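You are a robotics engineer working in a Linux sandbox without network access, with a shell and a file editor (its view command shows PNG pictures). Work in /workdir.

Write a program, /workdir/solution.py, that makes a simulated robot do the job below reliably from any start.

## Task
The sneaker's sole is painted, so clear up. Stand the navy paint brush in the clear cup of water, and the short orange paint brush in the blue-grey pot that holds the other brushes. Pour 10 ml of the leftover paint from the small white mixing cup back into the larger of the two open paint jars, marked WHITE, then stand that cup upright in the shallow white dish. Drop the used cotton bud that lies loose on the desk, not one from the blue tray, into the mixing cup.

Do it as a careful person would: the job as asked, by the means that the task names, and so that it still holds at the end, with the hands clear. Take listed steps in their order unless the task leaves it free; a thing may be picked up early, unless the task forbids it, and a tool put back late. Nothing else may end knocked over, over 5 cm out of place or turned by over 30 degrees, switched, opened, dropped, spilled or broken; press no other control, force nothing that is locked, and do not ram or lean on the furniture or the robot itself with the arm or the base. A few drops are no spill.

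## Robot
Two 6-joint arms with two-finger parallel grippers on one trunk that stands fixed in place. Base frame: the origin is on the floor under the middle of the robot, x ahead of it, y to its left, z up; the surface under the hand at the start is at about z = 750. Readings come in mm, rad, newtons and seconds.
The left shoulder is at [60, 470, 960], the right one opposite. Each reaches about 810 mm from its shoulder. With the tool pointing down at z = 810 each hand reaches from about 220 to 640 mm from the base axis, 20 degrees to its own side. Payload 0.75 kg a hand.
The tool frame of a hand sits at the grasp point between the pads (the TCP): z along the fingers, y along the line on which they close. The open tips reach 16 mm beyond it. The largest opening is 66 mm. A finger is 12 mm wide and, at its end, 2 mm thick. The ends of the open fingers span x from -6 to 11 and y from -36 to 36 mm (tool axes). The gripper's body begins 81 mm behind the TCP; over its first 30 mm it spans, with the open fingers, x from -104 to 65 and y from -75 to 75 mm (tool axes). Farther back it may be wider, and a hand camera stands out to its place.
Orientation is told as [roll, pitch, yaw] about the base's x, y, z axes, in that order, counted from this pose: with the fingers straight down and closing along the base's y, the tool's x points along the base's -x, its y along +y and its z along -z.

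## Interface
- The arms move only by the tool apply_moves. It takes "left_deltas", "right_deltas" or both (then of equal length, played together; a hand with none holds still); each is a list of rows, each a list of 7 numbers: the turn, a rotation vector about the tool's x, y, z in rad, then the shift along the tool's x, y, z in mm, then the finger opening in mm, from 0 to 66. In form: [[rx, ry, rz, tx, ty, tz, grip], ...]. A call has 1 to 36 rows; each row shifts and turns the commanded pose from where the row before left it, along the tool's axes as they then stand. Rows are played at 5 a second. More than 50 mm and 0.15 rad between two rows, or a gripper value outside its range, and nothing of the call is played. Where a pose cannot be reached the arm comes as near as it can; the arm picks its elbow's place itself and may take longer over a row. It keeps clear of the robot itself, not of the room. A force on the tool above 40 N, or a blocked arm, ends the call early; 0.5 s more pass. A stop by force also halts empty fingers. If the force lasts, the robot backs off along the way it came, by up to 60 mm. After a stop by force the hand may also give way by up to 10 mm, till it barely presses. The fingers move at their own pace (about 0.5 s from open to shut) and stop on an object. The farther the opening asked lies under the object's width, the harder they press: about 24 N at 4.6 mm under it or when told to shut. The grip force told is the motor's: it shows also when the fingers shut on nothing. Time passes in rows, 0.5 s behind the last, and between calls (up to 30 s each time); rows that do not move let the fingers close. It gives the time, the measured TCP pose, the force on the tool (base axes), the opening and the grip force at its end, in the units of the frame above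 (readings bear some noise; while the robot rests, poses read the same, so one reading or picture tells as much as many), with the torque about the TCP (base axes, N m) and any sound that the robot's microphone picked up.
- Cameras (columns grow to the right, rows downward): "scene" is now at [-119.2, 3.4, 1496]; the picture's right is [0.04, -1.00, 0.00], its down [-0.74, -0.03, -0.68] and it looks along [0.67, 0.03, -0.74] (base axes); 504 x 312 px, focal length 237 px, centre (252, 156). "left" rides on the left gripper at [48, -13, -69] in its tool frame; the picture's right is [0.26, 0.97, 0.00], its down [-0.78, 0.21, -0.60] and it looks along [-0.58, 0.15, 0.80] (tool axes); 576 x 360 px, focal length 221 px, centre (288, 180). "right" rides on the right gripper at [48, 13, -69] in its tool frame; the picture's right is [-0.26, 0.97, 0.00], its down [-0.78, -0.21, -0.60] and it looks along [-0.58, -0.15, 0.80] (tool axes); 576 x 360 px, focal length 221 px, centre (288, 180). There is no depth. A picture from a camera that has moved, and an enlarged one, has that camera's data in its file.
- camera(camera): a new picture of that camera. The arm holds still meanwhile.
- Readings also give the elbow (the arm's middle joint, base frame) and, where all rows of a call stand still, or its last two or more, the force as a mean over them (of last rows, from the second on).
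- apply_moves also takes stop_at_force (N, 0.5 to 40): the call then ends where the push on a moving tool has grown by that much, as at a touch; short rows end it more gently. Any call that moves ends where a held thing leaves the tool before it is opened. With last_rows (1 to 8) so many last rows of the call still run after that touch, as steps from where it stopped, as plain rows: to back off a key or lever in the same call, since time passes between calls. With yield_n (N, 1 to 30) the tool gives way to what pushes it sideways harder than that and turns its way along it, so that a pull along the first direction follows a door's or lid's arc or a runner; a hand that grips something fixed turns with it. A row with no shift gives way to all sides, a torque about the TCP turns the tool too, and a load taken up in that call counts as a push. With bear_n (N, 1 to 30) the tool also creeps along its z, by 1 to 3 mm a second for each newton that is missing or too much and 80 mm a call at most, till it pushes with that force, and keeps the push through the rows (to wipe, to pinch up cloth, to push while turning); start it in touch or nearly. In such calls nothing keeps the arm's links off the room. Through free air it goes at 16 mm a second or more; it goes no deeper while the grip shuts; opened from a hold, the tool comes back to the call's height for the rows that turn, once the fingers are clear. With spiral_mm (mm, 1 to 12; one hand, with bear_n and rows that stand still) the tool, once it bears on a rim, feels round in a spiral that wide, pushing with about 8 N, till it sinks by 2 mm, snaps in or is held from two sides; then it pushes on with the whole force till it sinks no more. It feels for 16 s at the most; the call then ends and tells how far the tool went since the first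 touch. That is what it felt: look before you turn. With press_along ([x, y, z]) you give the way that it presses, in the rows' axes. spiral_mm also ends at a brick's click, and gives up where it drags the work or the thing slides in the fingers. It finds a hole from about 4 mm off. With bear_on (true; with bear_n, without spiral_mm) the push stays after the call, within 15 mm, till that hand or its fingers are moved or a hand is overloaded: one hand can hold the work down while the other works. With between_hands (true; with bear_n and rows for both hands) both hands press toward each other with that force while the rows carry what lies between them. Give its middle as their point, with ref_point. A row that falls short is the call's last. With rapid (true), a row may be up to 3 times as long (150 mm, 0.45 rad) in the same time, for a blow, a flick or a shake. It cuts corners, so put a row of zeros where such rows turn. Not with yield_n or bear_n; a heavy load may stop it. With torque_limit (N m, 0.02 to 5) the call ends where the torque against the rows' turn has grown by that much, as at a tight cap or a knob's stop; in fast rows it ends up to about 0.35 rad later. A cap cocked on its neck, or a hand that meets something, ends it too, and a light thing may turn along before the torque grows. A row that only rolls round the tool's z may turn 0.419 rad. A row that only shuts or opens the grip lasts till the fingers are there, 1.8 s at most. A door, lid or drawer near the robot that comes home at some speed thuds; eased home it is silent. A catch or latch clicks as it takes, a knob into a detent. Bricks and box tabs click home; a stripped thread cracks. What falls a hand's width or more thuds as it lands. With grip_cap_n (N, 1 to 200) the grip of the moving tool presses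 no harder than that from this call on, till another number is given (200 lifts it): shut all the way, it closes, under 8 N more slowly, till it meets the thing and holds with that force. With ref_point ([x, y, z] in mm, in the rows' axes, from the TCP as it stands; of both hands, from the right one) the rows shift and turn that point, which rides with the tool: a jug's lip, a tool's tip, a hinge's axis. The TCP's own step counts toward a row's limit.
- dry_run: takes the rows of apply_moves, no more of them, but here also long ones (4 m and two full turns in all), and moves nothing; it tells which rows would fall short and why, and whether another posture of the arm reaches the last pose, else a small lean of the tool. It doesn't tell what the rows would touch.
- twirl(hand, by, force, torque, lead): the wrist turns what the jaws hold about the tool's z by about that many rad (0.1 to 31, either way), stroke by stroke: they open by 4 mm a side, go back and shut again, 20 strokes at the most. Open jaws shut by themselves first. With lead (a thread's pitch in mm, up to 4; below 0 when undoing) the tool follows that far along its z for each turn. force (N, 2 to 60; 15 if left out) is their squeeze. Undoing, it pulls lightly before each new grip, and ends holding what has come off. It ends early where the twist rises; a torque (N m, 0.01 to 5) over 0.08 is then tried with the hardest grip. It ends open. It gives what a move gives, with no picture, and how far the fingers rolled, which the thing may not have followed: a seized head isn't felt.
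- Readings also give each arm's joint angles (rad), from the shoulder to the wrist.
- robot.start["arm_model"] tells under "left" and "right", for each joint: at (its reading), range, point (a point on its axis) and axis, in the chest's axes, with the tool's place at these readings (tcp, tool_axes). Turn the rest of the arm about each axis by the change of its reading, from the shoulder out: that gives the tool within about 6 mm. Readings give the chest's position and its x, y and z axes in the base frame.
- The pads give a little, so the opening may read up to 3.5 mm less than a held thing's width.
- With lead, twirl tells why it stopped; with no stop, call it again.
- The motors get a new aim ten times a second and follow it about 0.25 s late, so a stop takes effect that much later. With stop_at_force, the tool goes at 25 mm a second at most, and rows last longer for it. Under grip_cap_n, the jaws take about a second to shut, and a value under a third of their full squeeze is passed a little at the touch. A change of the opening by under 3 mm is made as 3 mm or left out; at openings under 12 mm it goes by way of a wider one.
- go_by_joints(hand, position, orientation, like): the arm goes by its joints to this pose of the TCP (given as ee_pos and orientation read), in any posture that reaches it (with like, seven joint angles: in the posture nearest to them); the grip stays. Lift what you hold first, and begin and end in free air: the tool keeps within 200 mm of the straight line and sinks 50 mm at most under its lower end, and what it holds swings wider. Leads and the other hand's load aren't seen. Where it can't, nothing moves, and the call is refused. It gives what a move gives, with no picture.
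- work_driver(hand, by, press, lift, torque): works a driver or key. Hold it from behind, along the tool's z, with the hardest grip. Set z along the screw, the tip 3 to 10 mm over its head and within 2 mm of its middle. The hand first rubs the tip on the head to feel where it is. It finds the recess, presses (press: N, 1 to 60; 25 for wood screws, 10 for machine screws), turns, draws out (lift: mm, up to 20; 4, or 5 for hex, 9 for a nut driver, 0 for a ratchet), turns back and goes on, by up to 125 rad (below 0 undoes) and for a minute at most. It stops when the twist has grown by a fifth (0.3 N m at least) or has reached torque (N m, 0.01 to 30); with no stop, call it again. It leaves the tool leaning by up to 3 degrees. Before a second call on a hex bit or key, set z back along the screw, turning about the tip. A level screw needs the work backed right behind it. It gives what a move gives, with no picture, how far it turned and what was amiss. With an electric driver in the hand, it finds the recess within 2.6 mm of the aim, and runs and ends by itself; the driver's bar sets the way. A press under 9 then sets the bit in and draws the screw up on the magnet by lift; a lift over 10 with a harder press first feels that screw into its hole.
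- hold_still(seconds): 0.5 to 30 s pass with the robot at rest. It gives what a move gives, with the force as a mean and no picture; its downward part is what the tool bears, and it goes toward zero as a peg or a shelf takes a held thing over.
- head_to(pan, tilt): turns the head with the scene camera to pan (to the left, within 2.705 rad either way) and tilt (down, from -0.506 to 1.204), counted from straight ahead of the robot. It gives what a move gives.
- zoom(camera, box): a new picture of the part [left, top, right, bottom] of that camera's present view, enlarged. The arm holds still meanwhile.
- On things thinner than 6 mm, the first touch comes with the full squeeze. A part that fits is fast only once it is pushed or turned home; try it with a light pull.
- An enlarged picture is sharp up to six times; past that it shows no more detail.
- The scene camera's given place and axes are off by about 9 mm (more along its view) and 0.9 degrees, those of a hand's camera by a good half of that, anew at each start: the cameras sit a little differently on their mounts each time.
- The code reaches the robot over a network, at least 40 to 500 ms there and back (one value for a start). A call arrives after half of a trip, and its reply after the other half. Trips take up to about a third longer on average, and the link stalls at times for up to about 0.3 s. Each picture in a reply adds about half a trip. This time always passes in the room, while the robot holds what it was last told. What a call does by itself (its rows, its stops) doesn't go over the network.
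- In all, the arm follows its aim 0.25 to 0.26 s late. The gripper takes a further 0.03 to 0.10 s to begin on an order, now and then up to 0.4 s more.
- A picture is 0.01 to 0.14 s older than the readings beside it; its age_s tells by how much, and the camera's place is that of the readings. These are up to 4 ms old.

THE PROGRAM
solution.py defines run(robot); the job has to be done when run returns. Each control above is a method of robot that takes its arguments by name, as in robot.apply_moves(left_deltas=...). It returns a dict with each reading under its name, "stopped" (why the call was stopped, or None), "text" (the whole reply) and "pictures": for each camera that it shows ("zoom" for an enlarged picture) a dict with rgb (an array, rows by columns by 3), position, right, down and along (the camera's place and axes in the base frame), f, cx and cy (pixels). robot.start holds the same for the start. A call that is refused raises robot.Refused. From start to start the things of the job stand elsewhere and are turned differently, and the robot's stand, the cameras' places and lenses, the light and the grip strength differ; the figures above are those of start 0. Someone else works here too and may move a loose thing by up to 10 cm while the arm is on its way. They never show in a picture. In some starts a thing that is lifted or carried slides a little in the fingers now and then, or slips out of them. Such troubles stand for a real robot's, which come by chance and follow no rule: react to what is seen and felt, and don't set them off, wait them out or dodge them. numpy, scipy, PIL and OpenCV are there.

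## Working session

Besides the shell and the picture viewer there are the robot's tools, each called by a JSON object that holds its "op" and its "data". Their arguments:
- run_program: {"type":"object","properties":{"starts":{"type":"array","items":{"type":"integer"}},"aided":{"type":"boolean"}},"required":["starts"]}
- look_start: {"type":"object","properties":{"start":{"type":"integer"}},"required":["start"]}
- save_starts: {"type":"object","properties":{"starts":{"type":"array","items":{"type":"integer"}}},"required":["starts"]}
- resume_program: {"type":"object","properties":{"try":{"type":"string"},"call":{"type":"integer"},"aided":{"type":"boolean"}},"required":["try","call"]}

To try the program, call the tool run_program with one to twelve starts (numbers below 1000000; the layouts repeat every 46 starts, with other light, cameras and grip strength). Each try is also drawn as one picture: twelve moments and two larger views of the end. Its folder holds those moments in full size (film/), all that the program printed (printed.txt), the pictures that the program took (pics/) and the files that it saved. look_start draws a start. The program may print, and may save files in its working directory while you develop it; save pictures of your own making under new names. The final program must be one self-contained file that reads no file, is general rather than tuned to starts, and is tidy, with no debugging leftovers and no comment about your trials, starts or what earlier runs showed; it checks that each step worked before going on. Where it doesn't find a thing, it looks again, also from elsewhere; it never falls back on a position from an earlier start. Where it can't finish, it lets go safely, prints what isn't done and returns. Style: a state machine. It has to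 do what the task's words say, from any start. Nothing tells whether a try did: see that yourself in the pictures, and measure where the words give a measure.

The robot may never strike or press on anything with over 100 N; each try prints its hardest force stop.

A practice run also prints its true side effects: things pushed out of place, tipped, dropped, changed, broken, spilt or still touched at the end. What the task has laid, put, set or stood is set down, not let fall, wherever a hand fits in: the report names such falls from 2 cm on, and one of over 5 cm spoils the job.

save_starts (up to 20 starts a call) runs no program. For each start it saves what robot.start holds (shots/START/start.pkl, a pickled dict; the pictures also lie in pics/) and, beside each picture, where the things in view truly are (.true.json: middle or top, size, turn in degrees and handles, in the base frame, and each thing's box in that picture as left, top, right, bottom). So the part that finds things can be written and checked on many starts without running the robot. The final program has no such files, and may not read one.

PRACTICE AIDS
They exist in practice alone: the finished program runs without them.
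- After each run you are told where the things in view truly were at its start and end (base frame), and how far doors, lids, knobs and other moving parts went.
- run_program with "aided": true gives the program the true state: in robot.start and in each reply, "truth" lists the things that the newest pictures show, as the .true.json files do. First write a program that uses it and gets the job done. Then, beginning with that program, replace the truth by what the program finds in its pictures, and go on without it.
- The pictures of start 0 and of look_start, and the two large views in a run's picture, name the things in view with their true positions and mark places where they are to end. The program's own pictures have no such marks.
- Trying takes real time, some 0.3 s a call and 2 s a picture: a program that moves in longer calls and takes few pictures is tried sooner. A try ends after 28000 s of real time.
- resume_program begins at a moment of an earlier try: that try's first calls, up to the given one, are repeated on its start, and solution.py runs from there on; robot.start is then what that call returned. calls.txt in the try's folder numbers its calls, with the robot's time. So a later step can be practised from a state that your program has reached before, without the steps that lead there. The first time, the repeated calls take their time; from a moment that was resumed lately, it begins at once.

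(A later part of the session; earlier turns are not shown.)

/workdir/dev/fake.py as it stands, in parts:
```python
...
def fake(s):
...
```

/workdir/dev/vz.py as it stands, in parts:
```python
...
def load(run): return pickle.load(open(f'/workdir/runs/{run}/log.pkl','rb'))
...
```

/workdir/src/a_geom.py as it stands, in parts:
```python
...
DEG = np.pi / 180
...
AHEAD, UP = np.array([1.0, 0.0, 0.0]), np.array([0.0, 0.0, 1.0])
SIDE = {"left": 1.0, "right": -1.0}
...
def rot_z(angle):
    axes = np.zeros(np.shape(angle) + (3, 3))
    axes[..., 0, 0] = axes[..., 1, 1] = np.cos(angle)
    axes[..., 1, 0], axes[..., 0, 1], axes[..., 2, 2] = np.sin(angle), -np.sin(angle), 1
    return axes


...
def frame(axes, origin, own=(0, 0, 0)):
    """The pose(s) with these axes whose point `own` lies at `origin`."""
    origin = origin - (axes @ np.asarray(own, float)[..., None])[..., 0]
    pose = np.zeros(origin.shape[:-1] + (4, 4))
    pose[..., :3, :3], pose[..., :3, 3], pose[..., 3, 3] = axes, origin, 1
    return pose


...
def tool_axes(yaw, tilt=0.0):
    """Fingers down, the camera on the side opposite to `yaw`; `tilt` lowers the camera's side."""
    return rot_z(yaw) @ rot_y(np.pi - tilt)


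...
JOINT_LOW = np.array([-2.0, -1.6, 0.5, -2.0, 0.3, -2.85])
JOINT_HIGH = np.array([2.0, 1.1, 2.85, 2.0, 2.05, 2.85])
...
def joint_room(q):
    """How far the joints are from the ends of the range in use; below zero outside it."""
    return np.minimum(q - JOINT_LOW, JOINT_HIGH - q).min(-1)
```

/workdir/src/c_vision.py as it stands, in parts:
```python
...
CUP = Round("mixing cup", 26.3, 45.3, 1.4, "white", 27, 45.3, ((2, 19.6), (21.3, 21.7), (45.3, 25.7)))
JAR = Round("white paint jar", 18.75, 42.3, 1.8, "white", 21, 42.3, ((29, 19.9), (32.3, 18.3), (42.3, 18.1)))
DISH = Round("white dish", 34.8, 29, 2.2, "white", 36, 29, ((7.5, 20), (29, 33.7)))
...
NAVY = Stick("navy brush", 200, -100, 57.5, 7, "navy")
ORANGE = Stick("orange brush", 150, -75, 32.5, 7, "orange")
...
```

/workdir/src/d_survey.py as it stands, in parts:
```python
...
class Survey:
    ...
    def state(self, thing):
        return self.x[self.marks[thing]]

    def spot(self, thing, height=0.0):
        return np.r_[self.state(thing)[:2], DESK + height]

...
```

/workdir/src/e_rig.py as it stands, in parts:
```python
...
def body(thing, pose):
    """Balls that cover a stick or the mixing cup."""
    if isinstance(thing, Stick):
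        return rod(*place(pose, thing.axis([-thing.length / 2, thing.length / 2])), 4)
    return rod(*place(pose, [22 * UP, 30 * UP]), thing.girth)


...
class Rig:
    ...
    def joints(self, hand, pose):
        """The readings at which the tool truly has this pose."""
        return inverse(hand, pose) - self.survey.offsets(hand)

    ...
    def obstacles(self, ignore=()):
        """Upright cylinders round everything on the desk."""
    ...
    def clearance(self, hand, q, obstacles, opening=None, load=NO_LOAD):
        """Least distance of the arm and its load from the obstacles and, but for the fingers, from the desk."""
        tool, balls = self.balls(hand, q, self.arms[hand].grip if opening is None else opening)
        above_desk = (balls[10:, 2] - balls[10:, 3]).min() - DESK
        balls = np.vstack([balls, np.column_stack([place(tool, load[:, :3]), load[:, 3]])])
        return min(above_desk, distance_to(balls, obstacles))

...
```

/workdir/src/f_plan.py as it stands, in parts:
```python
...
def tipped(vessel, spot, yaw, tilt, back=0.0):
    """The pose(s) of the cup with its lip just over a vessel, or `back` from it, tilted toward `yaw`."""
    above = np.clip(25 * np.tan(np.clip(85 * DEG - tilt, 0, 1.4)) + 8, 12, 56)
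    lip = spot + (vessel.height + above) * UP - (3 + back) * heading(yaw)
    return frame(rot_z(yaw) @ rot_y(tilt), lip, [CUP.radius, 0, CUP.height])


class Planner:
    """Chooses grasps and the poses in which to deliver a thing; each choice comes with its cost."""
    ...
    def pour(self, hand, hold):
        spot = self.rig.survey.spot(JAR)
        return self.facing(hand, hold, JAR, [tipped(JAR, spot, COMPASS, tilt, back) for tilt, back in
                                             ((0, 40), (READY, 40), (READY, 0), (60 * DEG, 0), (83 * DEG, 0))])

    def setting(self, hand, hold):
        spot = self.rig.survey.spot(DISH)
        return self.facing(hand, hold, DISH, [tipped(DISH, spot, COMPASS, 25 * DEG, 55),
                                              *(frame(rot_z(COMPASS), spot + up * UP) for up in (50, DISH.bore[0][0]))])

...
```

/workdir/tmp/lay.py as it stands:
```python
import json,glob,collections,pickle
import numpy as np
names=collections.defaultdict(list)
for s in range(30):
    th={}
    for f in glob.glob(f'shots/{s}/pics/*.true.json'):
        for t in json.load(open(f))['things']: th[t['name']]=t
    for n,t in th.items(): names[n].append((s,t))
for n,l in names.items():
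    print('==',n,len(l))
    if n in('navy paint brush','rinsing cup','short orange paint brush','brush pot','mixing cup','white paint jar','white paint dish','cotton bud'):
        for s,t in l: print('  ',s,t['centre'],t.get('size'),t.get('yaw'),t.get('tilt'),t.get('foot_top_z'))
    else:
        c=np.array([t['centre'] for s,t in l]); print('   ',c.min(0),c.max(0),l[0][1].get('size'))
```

```bash
cd /workdir && ls dev tmp runs shots | head -120; cat dev/fake.py dev/lay.py tmp/pl.py dev/rec.py dev/off.py
```

```text
dev:
base0.py
e1.py
e2.py
e3.py
fake.py
gt.py
kin0.py
lay.py
off.py
p1.py
p2.py
p3.py
rec.py
s1.py
vz.py

runs:
003_start0
004_start0
004_start17
005_start0
006_start0
006_start1
006_start2
006_start3
006_start4
006_start5
007_start0
008_start1
008_start2
008_start3
009_start2

shots:
0
1
10
11
12
13
14
15
16
17
18
19
2
20
21
22
23
24
25
26
27
28
29
3
4
5
6
7
8
9

tmp:
004_start0.res
004_start0_left.jit
004_start0_left.png
004_start0_right.jit
004_start0_right.png
004_start17.res
004_start17_left.jit
004_start17_left.png
004_start17_right.jit
004_start17_right.png
a.png
b.png
b1.py
b2.py
c.png
c1.py
d1.py
dq_004_start0_left.png
dq_004_start0_right.png
dq_004_start17_left.png
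dq_004_start17_right.png
h1.py
head0.pkl
head1.pkl
head2.pkl
head3.pkl
head4.pkl
head5.pkl
l1.py
l2.py
lay.py
lev_008_start1.png
lev_008_start2.png
lev_008_start3.png
lev_009_start2.png
mont.py
o.txt
o1.txt
o17.txt
o2.txt
o3.txt
pl.py
t.py
t2.py
t3.py
t4.py
t5.py
t6.py
v1.py
v2.py
v3.py
v4.py
v5.py
from off import *
import lay,time
G=src('a_geom','b_arm','c_vision','d_survey','e_rig','f_plan'); globals().update(G)
_C=None
def fake(s):
    global _C
    T=lay.layout(s)
    class R: start=pickle.load(open('/workdir/shots/0/start.pkl','rb'))
    rig=Rig(R())
    if _C is None:
        v=View(pickle.load(open('/workdir/tmp/head1.pkl','rb'))); _C=clutter_columns(v)
    C=_C.copy(); d=np.array(T['brush pot']['centre'][:2])-[505,-325]; C[:,:2]+=d; 
    for th in [CUP,JAR,DISH,GLASS,POT,*CAPS,NAVY,ORANGE,BUD]:
        st=tstate(T,th.name)
        if st is not None: rig.survey.mark(th,st)
    C=C[np.hypot(*(C[:,:2]-rig.survey.state(POT)[:2]).T)>50]; rig.clutter=C
    rig.standing[POT]=np.vstack([rod([28,y,5],[-70,y,168],4) for y in(-7,6)])
    return rig
import json,glob,numpy as np
def layout(s):
    T={}
    for f in sorted(glob.glob(f'/workdir/shots/{s}/pics/*.true.json')):
        for t in json.load(open(f))['things']: T.setdefault(t['name'],t)
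    return T
if __name__=='__main__':
    N=['navy paint brush','short orange paint brush','rinsing cup','brush pot','mixing cup','white paint jar','white paint dish','cotton bud']
    for s in range(30):
        T=layout(s); o=f'{s:2d} '
        for n in N:
            t=T.get(n); o+=('-' if t is None else '%d,%d'%tuple(t['centre'][:2])+(',%d'%t['yaw'] if t['size'][0]>2*t['size'][1] else '')).ljust(14 if 'brush'==n[-5:] else 9)
        if 'cotton bud' in T:
            b=np.array(T['cotton bud']['centre'][:2]); o+=' L%d R%d g%d'%(np.hypot(*(b-[60,470])),np.hypot(*(b-[60,-470])),np.hypot(*(b-T['rinsing cup']['centre'][:2])))
        print(o)
    seen={}
    for s in range(30):
        T=layout(s); dy=T['brush pot']['centre'][1]+225; dx=T['brush pot']['centre'][0]-505
        for n,t in T.items():
            if n not in N and 'size' in t and n not in seen and 380<t['centre'][0]-dx<720 and abs(t['centre'][1]-dy)<480 and t['centre'][2]>750: seen[n]=(t['centre'][0]-dx,t['centre'][1]-dy,t['size'][0],t['size'][1],t['foot_top_z'][1],t['yaw'])
    print('; '.join(f'{n} '+','.join('%d'%x for x in v) for n,v in seen.items()))
from fake import *
for s in eval(sys.argv[1]):
    rig=fake(s); P=Planner(rig); S=rig.survey; o=f'{s:2d}'; t0=time.time()
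    for ch in CHORES:
        if ch.thing not in S.marks: continue
        for it in range(2):
            c,g=min((P.grasp(h,ch,True,True) for h in SIDE),key=lambda p:p[0]); c0,g0=min((P.grasp(h,ch,False,True) for h in SIDE),key=lambda p:p[0])
            if g0 is None: o+=' | NONE'; g=None; break
            if c-c0<7: break
            cl,st=P.laying(g0.hand,ch,g0.hold,g0.end); o+=f' | RELAY({c:.1f}) {g0.hand[0]} {c0:.1f} lay {cl:.1f}'; S.mark(ch.thing,st)
        if g is not None:
            o+=f' | {g.hand[0]} {c:.1f}/{c0:.1f}'
            if isinstance(ch.thing,Stick):
                tool=P.insertion(g.hand,ch,g.hold,g.end)[1][1]; up=-g.end*(tool@g.hold)[:3,0]; az=np.arctan2(up[1],up[0]); o+=f' z{np.arccos(-tool[2,2])/DEG:.0f}'
                if ch.thing is NAVY: rig.standing[GLASS]=rod(-25*heading(az)+5*UP,87*heading(az)+171*UP,5)
        del S.marks[ch.thing]
        if ch.thing is CUP: S.mark(CUP_IN_DISH,S.state(DISH))
    print(o,' %.0fs'%(time.time()-t0),flush=True)
import pickle, time
class Rec:
    def __init__(s,robot):
        s._r=robot; s.start=robot.start; s.Refused=robot.Refused; s.log=[('start',{},robot.start)]; s.tag=''; s.truth={}
        s._t(robot.start)
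    def _t(s,o):
        for t in o.get('truth') or []: s.truth[t['name']]=t
    def __getattr__(s,name):
        def f(**k):
            o=getattr(s._r,name)(**k); o['tag']=s.tag; s.log.append((name,k,o)); s._t(o)
            return o
        return f
    def save(s): pickle.dump(s.log,open('log.pkl','wb'))
np.set_printoptions(precision=2,suppress=True,linewidth=200)
# offline helpers
import sys,pickle,glob; sys.path.insert(0,'/workdir/dev')
import vz
from vz import load,pics,mont
import numpy as np, cv2
np.set_printoptions(precision=2,suppress=True,linewidth=200)
def truth(L,first=True):
    T={}
    for n,k,o in L:
        for t in o.get('truth') or []:
            if not first or t['name'] not in T: T[t['name']]=t
    return T
def mosaic(P):
    T=[p for p in P if p['tag']=='tile'][:6]
    m=dict(T[0]); m['rgb']=np.vstack([np.hstack([p['rgb'] for p in T[j*3:j*3+3]]) for j in range(2)]); return m
def src(*names):
    g={}
    for n in names: exec(compile(open(f'/workdir/src/{n}.py').read(),f'/workdir/src/{n}.py','exec'),g)
    return g
TN={'mixing cup':'mixing cup','white paint jar':'white paint jar','white dish':'white paint dish','cup of water':'rinsing cup','brush pot':'brush pot','yellow jar':'yellow paint jar','red jar':'red paint jar','green jar':'green jar cap','navy brush':'navy paint brush','orange brush':'short orange paint brush','cotton bud':'cotton bud'}
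def tstate(T,name):
    if TN[name] not in T:
        o={'yellow jar':[484,346],'red jar':[547,366],'green jar':[610,378]}.get(name)
        return None if o is None else np.r_[np.array(o)+np.array(T['brush pot']['centre'][:2])-[505,-225],0]
    t=T[TN[name]]; return np.r_[t['centre'][:2],np.radians(t['yaw']) if t['size'][0]>2*t['size'][1] else 0]
def hview(G,S,p,h,opening=66):
    v=G['View'](p); m=v.posed(S.mount(h))
    for sd in(1,-1): m.hide(G['finger_corners'](opening,sd),1.5 if h in S.tips else 6)
    return v
def readq(G,st,h):
    from scipy.spatial.transform import Rotation
    return G['inverse'](h,G['frame'](Rotation.from_euler("xyz", st[h + "_orientation"]).as_matrix() @ G['rot_y'](np.pi),st[h+'_ee_pos']))
def draw(G,S,v,shot=None,k=1):
    im=cv2.resize(v.rgb,None,fx=k,fy=k,interpolation=cv2.INTER_CUBIC); m=cv2.resize(v.clear,None,fx=k,fy=k,interpolation=0)==0
    im[...,2][m]=im[...,2][m]//2+60
    used={tuple(s) for s,t in shot.traces} if shot else set()
    for th,sl in S.marks.items():
        uv,z=v.project(G['place'](G['lying_at'](S.x[sl]),th.outline()[0]))
        for u,d in zip(uv,z):
            if d>5 and abs(u).max()<5000: cv2.circle(im,tuple(np.round((u*k-.5)*16).astype(int)),12,(0,220,0) if tuple(sl) in used else (255,0,0),-1,cv2.LINE_AA,4)
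    return im
```

```bash
cd /workdir && cat dev/p2.py tmp/h1.py tmp/l2.py
```

```text
LOG=open('dbg.txt','w')
def dbg(*a): print(*a,file=LOG,flush=True)
def first_look(rig):
    r=rig.robot
    for h in SIDE: rig.arms[h].go_afresh(PARKED[h])
    r.head_to(pan=0,tilt=0.95); rig.wide=View(r.camera(camera='scene')['pictures']['scene'])
    r.tag='tile'; shot,v=rig.head_view(WORK_AREA); r.tag=''
    for th in [CUP,JAR,DISH,GLASS,POT,*CAPS,NAVY,ORANGE]:
        F=find(v,th,WORK_AREA)
        if F: rig.survey.mark(th,F[0][1])
    rig.survey.absorb(shot,[v]); rig.clutter=clutter_columns(v)
def run(robot):
    r=Rec(robot); rig=Rig(r); h='left'; arm=rig.arms[h]
    try:
        first_look(rig); S=rig.survey
        r.tag='cal'; rig.calibrate(h,np.mean([S.spot(t,30) for t in(CUP,JAR,DISH)],0)); S=rig.survey
        def around(th,k=1.25): return place(lying_at(S.state(th)),th.outline()[0]*[k,k,1])
        def levels(things,k,V=((0,-12,140),(55,12,140),(-55,15,140))):
          for th in things:
            for turn,tilt,d in V:
                rig.travel(h,rig.free_viewpoint(h,S.spot(th,35),turn*DEG,tilt*DEG,d,15)); r.tag=f'lev {k} '+th.name
                W,seen=rig.look(h,np.vstack([around(th),around(th)-UP*25])); dbg(k,th.name,'%.2f %.1f'%(seen[th].quality,seen[th].shift),S.state(th),arm.clock); r.log[-1][2]['est']=(W[-1].pose,S.state(th))
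        levels((JAR,CUP),0)
        tau=28*DEG; yaws=np.arange(0,360,10)*DEG
        def cupframe(spot,yaw,theta):
            T=frame(tool_axes(yaw,tau),spot-26.5*heading(yaw)-4*UP); return turned(T,theta*heading(yaw+np.pi/2),spot)
        def val(T,ob,op): q=rig.joints(h,T); return min(rig.clearance(h,q,ob,op),100*joint_room(q))
        for k,top in enumerate((58,63,68,73,78,105),1):
            into=JAR if top<90 else DISH
            def grasp(yaw): return frame(tool_axes(yaw,tau),S.spot(CUP,41))
            ob=rig.obstacles([CUP]); home=S.state(CUP).copy()
            gy=max(yaws,key=lambda y:min(val(grasp(y),ob,66),val(shifted(grasp(y),UP*45),ob,66)))
            rig.travel(h,shifted(grasp(gy),UP*45),within=2); r.tag='pre'; V,seen=rig.look(h)
            rig.slide(h,shifted(grasp(gy),UP*25),within=1.5); rig.slide(h,grasp(gy),6,within=1.5); cup=lying_at(S.state(CUP))
            arm.set_grip(0,grip_cap_n=10); G0=rig.tool(h); hold=np.linalg.inv(G0)@cup; del S.marks[CUP]
            rig.slide(h,shifted(rig.tool(h),UP*60),8)
            rig.loads[h]=np.array([[*place(hold,[0,0,z]),27] for z in(20,30)])
            def pour(yaw,th): return cupframe(S.spot(into,into.height+np.clip(25*np.tan(np.clip(85*DEG-th,0,1.4))+8,12,56))-4*heading(yaw),yaw,th)
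            ob=rig.obstacles(); yaw=max(yaws,key=lambda y:min(val(pour(y,t*DEG),ob,54) for t in(0,30,60,max(85,top))))
            rig.travel(h,pour(yaw,0),level=True)
            def tilt(a,b,step): arm.follow(paced(h,[rig.joints(h,pour(yaw,t*DEG)) for t in np.linspace(a,b,12)],step))
            def snap(t):
                T=rig.tool(h); r.tag=f'pour {k} {t}'; r.zoom(camera=h,box=[160,80,416,240]); r.log[-1][2]['est']=(T@S.mount(h),T@hold,S.state(into)); r.log[-1][2]['clk']=arm.clock
                dbg(k,t,'clock',arm.clock,'tilt %.1f'%(np.arccos((T@hold)[2,2])/DEG),arm.width)
            r.tag=f'held {k}'; T=rig.tool(h); r.camera(camera=h); r.log[-1][2]['est']=(T@S.mount(h),T@hold,S.state(into))
            tilt(0,40,14); snap(40); arm.rest(5); snap(40); tilt(40,top,7); snap(top); arm.rest(2); snap(top); arm.rest(5); snap(top); arm.rest(10); snap(top)
            tilt(top,40,14); snap(40); arm.rest(8); snap(40); tilt(40,0,14)
            rig.travel(h,shifted(G0,UP*50),level=True,within=2); rig.slide(h,G0,6,within=1.5)
            arm.set_grip(66); rig.slide(h,shifted(rig.tool(h),UP*50),10); rig.loads[h]=NO_LOAD
            S.mark(CUP,home)
            levels((JAR,CUP) if into is JAR else (CUP,),k)
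    finally:
        r.save()
from off import *
G=src('a_geom','b_arm','c_vision','d_survey','e_rig'); globals().update(G)
def nm(f,x,s): x=np.array(x,float); return minimize(f,x,method='Nelder-Mead',options=dict(initial_simplex=x+np.vstack([np.zeros(len(x)),np.diag(np.ones(len(x))*s)]),xatol=.02,fatol=1e-4,maxfev=1500)).x
def model(eye,rb,ro=27,ri=25.7):
    a=heading(np.arange(48)*np.pi/24); t=np.cross(UP,a); P=[ri*a+45.3*UP,ro*a+45.3*UP]; T=[t,t]
    az=np.arctan2(eye[1],eye[0]); k=(ro-rb)/45.3; w=np.arccos((rb+k*eye[2])/np.hypot(*eye[:2]))
    for s in(1,-1):
        h=heading(az+s*w); z=np.linspace(3,42,16)[:,None]; P.append((rb+k*z)*h+z*UP); T.append(np.tile(k*h+UP,(16,1)))
    b=heading(az+np.linspace(-w,w,24)*.9); P.append(rb*b); T.append(np.cross(UP,b))
    return np.vstack(P),np.vstack(T)
ims=[]
for run in sys.argv[1:]:
  for p in pics(load(run)):
    if p['tag'][:4]!='held' or not p['est'] or p['tag']=='held 6': continue
    cam,cup,_=p['est']; v=View(p); v.pose=cam; eye=place(np.linalg.inv(cup),cam[:3,3])
    F=edge_field(v.log.mean(2),.06); FF=[cv2.GaussianBlur(F.real,(0,0),b)+1j*cv2.GaussianBlur(F.imag,(0,0),b) for b in(4,2,.7)]
    def pose(x): return cup@frame(origin=[0,0,41])@frame(rot([x[0]*DEG,x[1]*DEG,0]),x[2:5])@frame(origin=[0,0,-41])
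    def sc(x,im):
        P,T=model(eye,x[5],27+x[6]); Q=pose(x); u=v.project(place(Q,P))[0]; t=(v.project(place(Q,P+.2*T))[0]-u)@[1,1j]
        return -(sample(im,u)*-np.conj(t/abs(t))**2).real.mean()
    best=None
    for dx,dy in itertools.product((-2.5,0,2.5),repeat=2):
        x=np.array([0,0,dx,dy,0.]); 
        for im in FF[:2]: x=nm(lambda y:sc(np.r_[y,20,0],im),x,1.)
        if best is None or sc(np.r_[x,20,0],FF[1])<best[0]: best=(sc(np.r_[x,20,0],FF[1]),x)
    x=nm(lambda y:sc(np.r_[y,0],FF[2]),np.r_[best[1],20],.5); x=np.r_[x,0]
    yaw=np.arctan2(-eye[1],-eye[0])+12.6/67; R=rot_z(-yaw)
    print(run,p['tag'],'turn(fwd,left)',(R@[x[0],x[1],0])[:2],'shift',R@x[2:5],'rb %.1f'%x[5],'%.2f'%-sc(x,FF[2]))
    im=cv2.resize(p['rgb'],None,fx=2,fy=2,interpolation=cv2.INTER_CUBIC)
    for u in v.project(place(pose(x),model(eye,x[5])[0]))[0]*2: cv2.circle(im,tuple(np.round((u-.5)*16).astype(int)),14,(255,0,0),-1,cv2.LINE_AA,4)
    ims.append(im[80:480,380:760])
mont(ims[::3],5,'tmp/a.png')
from off import *
import collections
G=src('a_geom','b_arm','c_vision','d_survey','e_rig'); globals().update(G)
ang=np.arange(120)*3*DEG; A=heading(ang)
def edge(v,c,r,z,sign,vis=None,e=.15):
    P=np.r_[c,z]+r*A; d=(sample(v.gray,v.project(P-e*A)[0])-sample(v.gray,v.project(P+e*A)[0]))*sign
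    if vis is not None:
        cam=v.pose[:3,3]; Q=P+(cam-P)*((vis[1]-z)/(cam[2]-z)); d=d*(np.linalg.norm(Q[:,:2]-c,axis=1)<vis[0]-.7)
    return np.tanh(d/.04).mean()
def nm(f,x,s): x=np.array(x,float); return minimize(f,x,method='Nelder-Mead',options=dict(initial_simplex=x+np.vstack([np.zeros(len(x)),np.eye(len(x))*s]),xatol=.01,fatol=1e-4)).x
def sets(run):
    D=collections.OrderedDict()
    for p in pics(load(run)):
        if p['est'] and p['tag'][:3]=='lev': D.setdefault(p['tag'],[]).append(p)
    return D
if __name__=='__main__':
  ims=[]
  for tag,Q in sorted(sets(sys.argv[1]).items(),key=lambda t:('cup' in t[0],t[0])):
    cup='cup' in tag; top=750+(45.3 if cup else 42.3); ri=25.5 if cup else 17.85; V=[]; o=[]
    for p in Q:
        v=View(p); v.pose=p['est'][0]; v.gray=cv2.GaussianBlur(v.log.mean(2),(0,0),.7); c=p['est'][1][:2]
        f=lambda x:-edge(v,c+x[:2],ri+x[2],top,-1)
        x=nm(f,min((np.array([a,b,r]) for a in np.arange(-1.2,1.3,.3) for b in np.arange(-1.2,1.3,.3) for r in(-.3,0,.3)),key=f),.2)
        o.append(round(x[2]+ri,2)); v.c=c+x[:2]; V.append(v)
    rs=np.arange(17,26,.15) if cup else np.arange(16,21.5,.15); ds=np.arange(12,45,.3) if cup else np.arange(1,24,.3)
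    M=np.array([[[edge(v,v.c,r,top-d,1,(ri,top),.2) for r in rs] for d in ds] for v in V])
    i,j=np.unravel_index(M.sum(0).argmax(),M.shape[1:]); f=lambda x:-sum(edge(v,v.c,x[0],top-x[1],1,(ri,top)) for v in V); x=nm(f,[rs[j],ds[i]],.2)
    print(tag,np.array(o),'r,depth',x,'%.2f'%-f(x),'single',np.array([ds[m[:,j].argmax()] for m in M]))
    ims.append(Q[1]['rgb'][:,110:470])
  mont(ims,6,f'tmp/lev_{sys.argv[1]}.png')
```

View /workdir/start0/pics/000_scene.png

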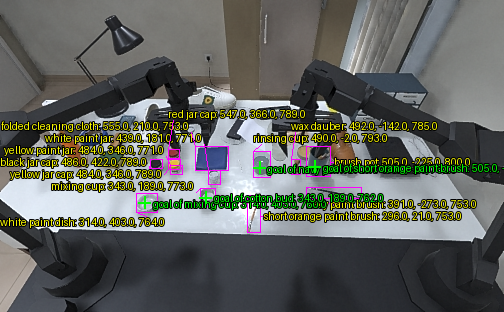

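```bash
cd /workdir && cat dev/vz.py; ./py - <<'E'
from off import *
p=pickle.load(open('tmp/head1.pkl','rb')); print(p['rgb'].shape,p['f'])
cv2.imwrite('tmp/a.png',p['rgb'][...,::-1])
E
./py dev/lay.py
```

```text
import numpy as np, cv2, pickle
def load(run): return pickle.load(open(f'/workdir/runs/{run}/log.pkl','rb'))
def pics(log):
    out=[]; last=None
    for i,(n,k,o) in enumerate(log):
        if 'left_ee_pos' in o: last=o
        for c,p in o.get('pictures',{}).items():
            p=dict(p); p['cam']=k.get('camera',c); p['i']=i; p['state']=last; p['truth']=o.get('truth'); p['tag']=o.get('tag') or ''; p['est']=o.get('est'); p['kind']=c; out.append(p)
    return out
def proj(p,P):
    d=np.asarray(P,float)-p['position']; z=d@p['along']
    return np.stack([p['cx']+p['f']*(d@p['right'])/z,p['cy']+p['f']*(d@p['down'])/z],-1),z
def circ(c,r,n=90):
    a=np.linspace(0,2*np.pi,n); return np.array(c,float)+r*np.stack([np.cos(a),np.sin(a),0*a],1)
def draw(img,uv,col,s=1,closed=False):
    cv2.polylines(img,[np.round(((uv)*s-0.5)*16).astype(np.int32)],closed,col,1,cv2.LINE_AA,4)
def overlay(p,truth,s=1.6):
    img=cv2.resize(p['rgb'],None,fx=s,fy=s,interpolation=cv2.INTER_CUBIC)
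    for t in truth:
        if 'size' not in t: continue
        c=np.array(t['centre'])
        if t['size'][0]<1.2*t['size'][1]:
            P=circ([c[0],c[1],t['foot_top_z'][1]],t['size'][0]/2)
        else:
            a=np.radians(t['yaw']); e=np.radians(t['tilt']); d=np.array([np.cos(a)*np.cos(e),np.sin(a)*np.cos(e),np.sin(e)])*t['size'][0]/2
            P=np.array([c-d,c+d])
        uv,z=proj(p,P)
        if z.min()>10: draw(img,uv,(255,0,0),s)
    return img
def mont(ims,cols,out):
    h=max(i.shape[0] for i in ims); w=max(i.shape[1] for i in ims); rows=(len(ims)+cols-1)//cols
    M=np.zeros((h*rows,w*cols,3),np.uint8)
    for k,i in enumerate(ims):
        if i.ndim==2: i=np.dstack([i]*3)
        M[(k//cols)*h:(k//cols)*h+i.shape[0],(k%cols)*w:(k%cols)*w+i.shape[1]]=i
    cv2.imwrite(out,M[...,::-1])
(624, 1512, 3) 1001.2
 0 391,-273,79   296,21,166    490,-2   505,-225 343,189  439,181  314,403  514,84,-163 L595 R716 g89
 1 385,-324,97   287,-37,-86   460,-56  505,-325 391,81   320,89   262,199  556,-80,34 L740 R630 g98
 2 303,-379,-15  324,-217,-22  457,-94  505,-275 335,107  318,179  328,353  561,17,-10 L675 R698 g152
 3 281,-258,-51  260,-68,58    500,-85  505,-275 355,145  402,233  255,275  565,29,105 L670 R709 g131
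 4 294,-228,-91  259,-158,-92  477,-119 505,-325 405,-4   440,96   371,257  573,-67,132 L742 R652 g109
 5 371,-282,-1   372,-69,85    488,-12  505,-225 252,189  454,267  360,398  466,126,-107 L532 R721 g139
 6 297,-205,112  286,-47,-161  496,-62  505,-275 426,59   353,127  237,323  -        
 7 269,-318,-39  233,-121,94   452,-55  455,-275 356,-63  268,81   341,289  408,58,131 L539 R632 g121
 8 278,-353,-140 231,-196,109  456,-113 505,-325 242,-55  352,152  295,342  548,-5,-158 L681 R674 g141
 9 282,-379,40   242,-5,0      446,-163 455,-325 250,-107 401,167  241,124  459,-72,145 L673 R563 g91
10 295,-434,87   308,-222,-36  432,-173 455,-325 388,-78  360,68   269,165  519,-16,57 L668 R645 g179
11 337,-198,132  290,-33,113   588,75   555,-175 428,30   483,273  387,239  590,165,17 L611 R827 g90
12 342,-373,115  343,-69,-120  480,-115 505,-325 238,-61  317,63   238,220  549,-91,112 L744 R618 g73
13 357,-349,-59  260,-174,-95  479,-150 505,-325 264,-35  368,114  290,115  490,-81,-11 L698 R579 g69
14 248,-185,-59  322,-8,-81    455,-64  505,-225 419,71   382,160  402,409  535,26,74 L650 R686 g120
15 279,-247,-103 289,-81,167   477,-164 505,-325 286,12   446,118  243,166  565,26,13 L672 R707 g209
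16 268,-363,-36  314,-138,85   496,-113 505,-275 443,-29  391,118  275,369  467,50,-148 L584 R660 g165
17 258,-220,93   369,-42,-156  497,6    505,-225 371,89   445,173  373,328  499,78,10 L588 R702 g72
18 328,-138,-120 462,8,90      539,-103 555,-275 289,124  496,201  281,301  -        
19 301,-312,-180 343,-180,-144 475,-1   505,-225 408,130  357,311  335,425  553,83,-152 L626 R740 g114
20 418,-284,75   408,-95,60    535,58   555,-175 401,32   447,319  298,341  555,151,-8 L588 R794 g95
21 378,-335,-74  284,-196,74   480,-129 505,-325 246,8    419,138  282,196  555,7,161 L677 R687 g155
22 301,-348,-20  293,-191,96   484,-113 505,-325 250,-50  313,77   352,327  523,2,28  L658 R661 g121
23 246,-268,-64  265,-115,-18  444,-60  455,-275 314,67   396,52   299,273  543,-32,-94 L696 R652 g102
24 313,-309,-134 377,-90,119   472,-175 505,-325 364,37   408,173  353,269  -        
25 327,-90,-64   337,53,165    526,67   555,-175 340,170  419,218  347,305  -        
26 333,-220,-46  255,-77,-149  455,-50  505,-225 257,192  450,254  353,157  520,60,132 L616 R701 g127
27 301,-298,129  302,20,-169   408,-65  455,-225 287,138  360,266  298,421  432,95,71 L528 R676 g161
28 351,-165,-164 341,-85,174   569,9    505,-225 431,-13  398,249  237,188  487,62,-151 L590 R682 g97
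29 272,-350,151  374,-154,33   496,-163 505,-325 416,-35  338,81   345,327  -        
red paint brush 485,-232,190,13,920,179; yellow paint brush 484,-219,190,7,920,-178; wax dauber 492,-142,32,32,820,-180; yellow jar cap 484,346,44,43,795,-90; yellow paint jar 484,346,42,42,792,-90; black jar cap 486,422,44,43,795,-90; red jar cap 547,366,44,43,795,-90; red paint jar 547,366,42,42,792,-90; open wax tin 590,-195,74,74,770,180; black paint jar 486,422,42,42,792,-90; brown sneaker 629,-335,285,102,853,-176; grey insole 682,-77,270,88,754,3
```

View /workdir/tmp/a.png

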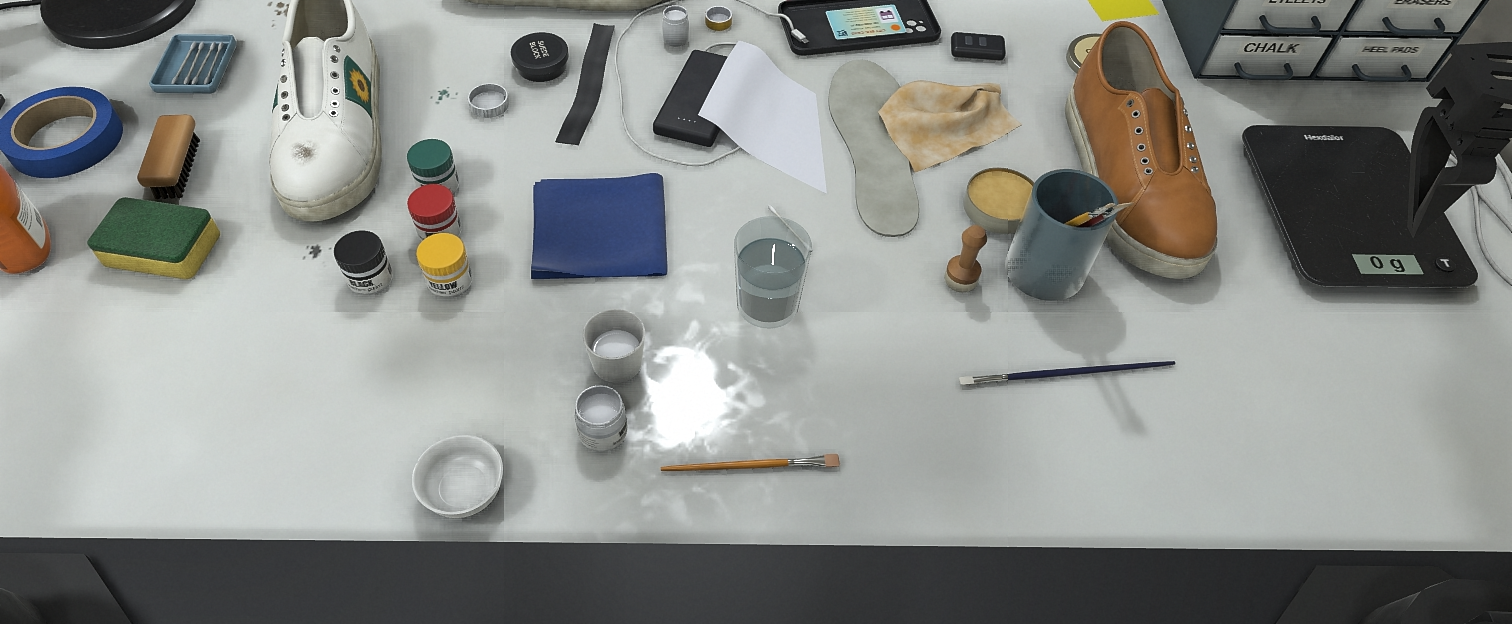

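```bash
cd /workdir && cat > tmp/pl2.py <<'E'
from fake import *
for s in eval(sys.argv[1]):
    rig=fake(s); P=Planner(rig); S=rig.survey; print('layout',s,'jar',S.state(JAR),'dish',S.state(DISH),'cup',S.state(CUP))
    for th in (NAVY,ORANGE): del S.marks[th]
    for h in SIDE:
      for tau in (20,28,36):
        hold=np.linalg.inv(frame(tool_axes(0,tau*DEG),41*UP))
        print(h,tau,'pour',P.pour(h,hold),'set',P.setting(h,hold))
    h='left'; hold=np.linalg.inv(frame(tool_axes(0,28*DEG),41*UP))
    for name,v,cups in (('pour',JAR,[tipped(JAR,S.spot(JAR),COMPASS,t,b) for t,b in ((0,40),(READY,40),(READY,0),(60*DEG,0),(83*DEG,0))]),('set',DISH,[tipped(DISH,S.spot(DISH),COMPASS,25*DEG,55),*(frame(rot_z(COMPASS),S.spot(DISH)+up*UP) for up in (50,7.5))])):
        poses=np.stack(cups,1)@np.linalg.inv(hold); Q=rig.joints(h,poses); ar=rig.obstacles([CUP]); ot=rig.obstacles([CUP,v])
        for k in range(24):
            r=joint_room(Q[k])
            if r.min()>-.25: print(' ',name,k*15,r,np.array([min(rig.clearance(h,q,ar,60),rig.clearance(h,q,ot,60,body(CUP,hold))) for q in Q[k]]).round(0),'jump %.1f'%np.abs(np.diff(Q[k],axis=0)).max(), np.minimum(Q[k]-JOINT_LOW,JOINT_HIGH-Q[k]).argmin(1))
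E
./py tmp/pl2.py "[9,18]"
```

```text
layout 9 jar [401. 167.   0.] dish [241. 124.   0.] cup [ 250. -107.    0.]
left 20 pour (inf, None) set (inf, None)
left 28 pour (np.float64(3.5148387005536277), np.float64(3.4033920413889427)) set (inf, None)
left 36 pour (inf, None) set (np.float64(3.85152234290816), np.float64(3.9269908169872414))
right 20 pour (inf, None) set (inf, None)
right 28 pour (inf, None) set (inf, None)
right 36 pour (inf, None) set (np.float64(4.03979869530666), np.float64(1.8325957145940461))
  pour 0 [ 0.36  0.68  0.6   0.32 -0.02] [50. 47. 30. 10. -1.] jump 0.9 [4 1 1 1 4]
  pour 15 [0.55 0.65 0.6  0.37 0.1 ] [49. 43. 39. 15. -7.] jump 0.8 [4 1 1 1 1]
  pour 30 [0.62 0.62 0.59 0.43 0.21] [ 50.  47.  39.   1. -11.] jump 0.7 [1 1 1 1 1]
  pour 45 [0.5  0.59 0.59 0.49 0.32] [ 50.  50.  39.  -9. -28.] jump 0.6 [1 1 1 1 1]
  pour 60 [0.38 0.56 0.59 0.55 0.41] [ 50.  50.  39.  -8. -23.] jump 0.6 [1 1 1 1 1]
  pour 75 [0.25 0.53 0.59 0.55 0.5 ] [ 50.  50.  39.   4. -17.] jump 0.6 [1 1 1 4 1]
  pour 90 [0.12 0.5  0.59 0.37 0.51] [50. 50. 39. 13. -4.] jump 0.8 [1 1 1 4 3]
  pour 105 [-0.08  0.28  0.33  0.19  0.14] [50. 50. 39. 24. -6.] jump 1.1 [2 5 5 4 3]
  pour 180 [0.05 0.42 0.49 0.29 0.36] [21. 23. 13.  5. 10.] jump 0.9 [1 5 5 4 3]
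  pour 195 [0.19 0.52 0.59 0.47 0.54] [ 6. 10.  6.  7. 12.] jump 0.7 [1 1 1 4 1]
  pour 210 [0.33 0.55 0.59 0.57 0.45] [-7. -8.  4.  8. 12.] jump 0.6 [1 1 1 1 1]
  pour 225 [0.45 0.58 0.59 0.51 0.36] [-14. -14.  -0.   1.   5.] jump 0.6 [1 1 1 1 1]
  pour 240 [0.57 0.61 0.59 0.45 0.26] [-22. -24.  -7.  -5.   1.] jump 0.7 [1 1 1 1 1]
  pour 255 [0.64 0.64 0.59 0.4  0.15] [-29. -32. -10.  -8.  -1.] jump 0.8 [4 1 1 1 1]
  pour 270 [0.44 0.67 0.6  0.34 0.04] [-18. -18.  -6.  -5.   1.] jump 0.8 [4 1 1 1 1]
  pour 285 [ 0.25  0.69  0.6   0.3  -0.13] [-11. -14.   1.   2.   6.] jump 0.9 [4 1 1 1 4]
  pour 345 [ 0.16  0.7   0.6   0.28 -0.22] [50. 47. 19.  7.  5.] jump 0.9 [4 1 1 1 4]
  set 0 [0.53 0.49 0.39] [-39.  32.  -7.] jump 0.6 [4 4 4]
  set 15 [0.59 0.64 0.54] [-39.  32.  -7.] jump 0.6 [4 4 4]
  set 30 [0.64 0.68 0.59] [-39.  27.  -7.] jump 0.5 [4 0 1]
  set 45 [0.66 0.54 0.49] [-33.  22.  -4.] jump 0.4 [1 5 5]
  set 60 [0.51 0.38 0.34] [-14.  19.  -7.] jump 0.3 [5 5 5]
  set 75 [0.3  0.21 0.19] [-1. 18. -6.] jump 0.3 [5 5 5]
  set 90 [0.09 0.04 0.02] [18. 19. -2.] jump 0.4 [5 5 5]
  set 105 [-0.12 -0.14 -0.15] [38. 21.  3.] jump 0.4 [5 5 5]
  set 135 [-0.05 -0.08 -0.09] [50. 29.  3.] jump 0.4 [5 5 5]
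  set 150 [0.15 0.1  0.08] [50. 32.  3.] jump 0.4 [5 5 5]
  set 165 [0.37 0.27 0.24] [50. 32.  3.] jump 0.3 [5 5 5]
  set 180 [0.58 0.43 0.39] [39. 32.  3.] jump 0.3 [5 5 5]
  set 195 [0.68 0.59 0.53] [33. 32.  3.] jump 0.4 [4 5 5]
  set 210 [0.62 0.7  0.61] [39. 32.  3.] jump 0.5 [4 1 1]
  set 225 [0.57 0.59 0.5 ] [50. 29.  3.] jump 0.6 [4 4 4]
  set 240 [0.52 0.44 0.34] [50. 24.  3.] jump 0.7 [4 4 4]
  set 255 [0.48 0.28 0.19] [38. 21.  3.] jump 0.7 [4 4 4]
  set 270 [0.44 0.11 0.02] [19. 19. -2.] jump 0.7 [4 4 4]
  set 285 [ 0.42 -0.04 -0.14] [-1. 18. -6.] jump 0.5 [4 4 4]
  set 300 [ 0.42 -0.09 -0.24] [-14.  19.  -7.] jump 0.5 [4 4 4]
  set 315 [ 0.43  0.01 -0.09] [-33.  22.  -7.] jump 0.6 [4 4 4]
  set 330 [0.45 0.16 0.07] [-39.  27.  -7.] jump 0.7 [4 4 4]
  set 345 [0.49 0.33 0.24] [-39.  32.  -7.] jump 0.7 [4 4 4]
layout 18 jar [496. 201.   0.] dish [281. 301.   0.] cup [289. 124.   0.]
left 20 pour (inf, None) set (inf, None)
left 28 pour (inf, None) set (inf, None)
left 36 pour (inf, None) set (np.float64(3.8522778968964952), np.float64(4.4505895925855405))
right 20 pour (inf, None) set (inf, None)
right 28 pour (inf, None) set (inf, None)
right 36 pour (inf, None) set (inf, None)
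  pour 30 [ 0.55  0.48  0.42  0.19 -0.17] [50. 50. 39. 13. -1.] jump 0.7 [1 1 1 1 1]
  pour 45 [0.43 0.45 0.42 0.27 0.05] [ 50.  50.  39.  -3. -27.] jump 0.7 [1 1 1 1 1]
  pour 60 [0.28 0.41 0.42 0.34 0.19] [ 50.  50.  39.  -9. -26.] jump 0.6 [1 1 1 1 1]
  pour 75 [0.1  0.37 0.42 0.41 0.31] [ 50.  50.  39.  -5. -15.] jump 0.5 [1 1 1 1 1]
  pour 225 [0.15 0.38 0.42 0.4  0.29] [-13.  -6.  15.  16.  21.] jump 0.5 [1 1 1 1 1]
  pour 240 [0.32 0.42 0.42 0.33 0.17] [-17. -20.   9.  11.  17.] jump 0.6 [1 1 1 1 1]
  pour 255 [0.46 0.45 0.42 0.25 0.01] [-24. -32.   7.   9.  16.] jump 0.7 [1 1 1 1 1]
  set 0 [0.27 0.18 0.09] [-19.  39.   3.] jump 0.9 [2 4 4]
  set 15 [0.35 0.33 0.23] [-16.  41.   3.] jump 0.8 [2 2 4]
  set 30 [0.43 0.41 0.35] [-7. 45.  3.] jump 0.7 [4 2 4]
  set 45 [0.46 0.5  0.47] [ 7. 45.  3.] jump 0.6 [4 2 4]
  set 60 [0.5  0.48 0.39] [20. 45.  3.] jump 0.5 [4 5 5]
  set 75 [0.54 0.35 0.28] [34. 45.  3.] jump 0.4 [4 5 5]
  set 90 [0.38 0.21 0.16] [50. 45.  3.] jump 0.3 [5 5 5]
  set 105 [0.18 0.07 0.04] [50. 45.  3.] jump 0.3 [5 5 5]
  set 120 [-0.01 -0.07 -0.09] [50. 45.  3.] jump 0.4 [5 5 5]
  set 135 [-0.2  -0.22 -0.22] [50. 45.  3.] jump 0.4 [5 5 5]
  set 150 [-0.2  -0.22 -0.23] [50. 45.  3.] jump 0.4 [5 5 5]
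  set 165 [-0.01 -0.07 -0.09] [50. 45.  3.] jump 0.4 [5 5 5]
  set 180 [0.18 0.07 0.04] [50. 45.  3.] jump 0.3 [5 5 5]
  set 195 [0.38 0.21 0.16] [50. 45.  3.] jump 0.3 [5 5 5]
  set 210 [0.54 0.35 0.28] [50. 45.  3.] jump 0.4 [4 5 5]
  set 225 [0.5  0.48 0.38] [50. 45.  3.] jump 0.5 [4 5 5]
  set 240 [0.46 0.5  0.47] [50. 45.  3.] jump 0.6 [4 2 4]
  set 255 [0.43 0.41 0.35] [50. 45.  3.] jump 0.7 [4 2 4]
  set 270 [0.35 0.33 0.23] [50. 45.  3.] jump 0.8 [2 2 4]
  set 285 [0.27 0.19 0.1 ] [34. 45.  3.] jump 0.9 [2 4 4]
  set 300 [ 0.22  0.02 -0.04] [20. 45.  3.] jump 0.9 [2 4 4]
  set 345 [ 0.22  0.01 -0.04] [-16.  38.   3.] jump 0.9 [2 4 4]
```

```bash
cd /workdir && cat > tmp/pl2.py <<'E'
from fake import *
for s in eval(sys.argv[1]):
    rig=fake(s); P=Planner(rig); S=rig.survey; o='%2d'%s
    for th in (NAVY,ORANGE): del S.marks[th]
    ar=rig.obstacles([CUP]); ot=rig.obstacles([CUP,JAR])
    for h in SIDE:
      o+=' '+h[0]
      for tau in (20,28,36,44,52):
        hold=np.linalg.inv(frame(tool_axes(0,tau*DEG),41*UP))
        cups=[tipped(JAR,S.spot(JAR),COMPASS,t,b) for t,b in ((0,40),(READY,40),(READY,0),(60*DEG,0),(82*DEG,0))]
        poses=np.stack(cups,1)@np.linalg.inv(hold); Q=rig.joints(h,poses); best=(-99,0,0)
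        for k in range(24):
            r=joint_room(Q[k]).min()
            if r>0.02 and np.abs(np.diff(Q[k],axis=0)).max()<1.5:
                c=min(min(rig.clearance(h,q,ar,52),rig.clearance(h,q,ot,52,body(CUP,hold))) for q in Q[k]); best=max(best,(min(c,100*r),c,k*15))
        o+=' %3d'%best[0] if best[0]>-99 else '   -'
    print(o)
E
./py tmp/pl2.py "range(30)"
```

```text
 0 l  24  29  27  26  25 r   -   -   -   -   -
 1 l  24  29  27  26  25 r   -   -   -   -   -
 2 l  24  29  27  26  25 r   -   -   -   -   -
 3 l   9  13  20  21  25 r   -   -   -   -   -
 4 l   7  11  16  10  16 r   -   -   -   -   -
 5 l   9   7   5   7  11 r   -   -   -   -   -
 6 l  24  29  27  26  25 r   -   -   -   -   -
 7 l  24  18  18  26  25 r   -   -   -   -   -
 8 l  24  29  27  26  25 r   -   -   -   -   -
 9 l   1   8   5   8  13 r   -   -   -   -   -
10 l  22  26  22  26  25 r   -   -   -   -   -
11 l   5  12  15  18  25 r   -   -   -   -   -
12 l  24  28  27  26  25 r   -   -   -   -   -
13 l  22  25  17  21  25 r   -   -   -   -   -
14 l  24  29  27  26  25 r   -   -   -   -   -
15 l  11  11   6  12  20 r   -   -   -   -   -
16 l  24  28  27  26  25 r   -   -   -   -   -
17 l  24  29  27  26  25 r   -   -   -   -   -
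18 l   3 -11 -12   4  11 r   -   -   -   -   -
19 l  24  24  27  26  25 r   -   -   -   -   -
20 l  15  23  27  26  25 r   -   -   -   -   -
21 l  14   8  13  17  25 r   -   -   -   -   -
22 l  24  29  27  26  25 r   -   -   -   -   -
23 l  13  11   9  16  16 r   -   -   -   -   -
24 l  10   5  11  18  25 r   -   -   -   -   -
25 l  24  29  27  26  25 r   -   -   -   -   -
26 l  12  13  12  17  22 r   -   -   -   -   -
27 l  16  17  19  23  21 r   -   -   -   -   -
28 l  13  18  27  26  25 r   -   -   -   -   -
29 l  24  29  27  25  25 r   -   -   -   -   -
```

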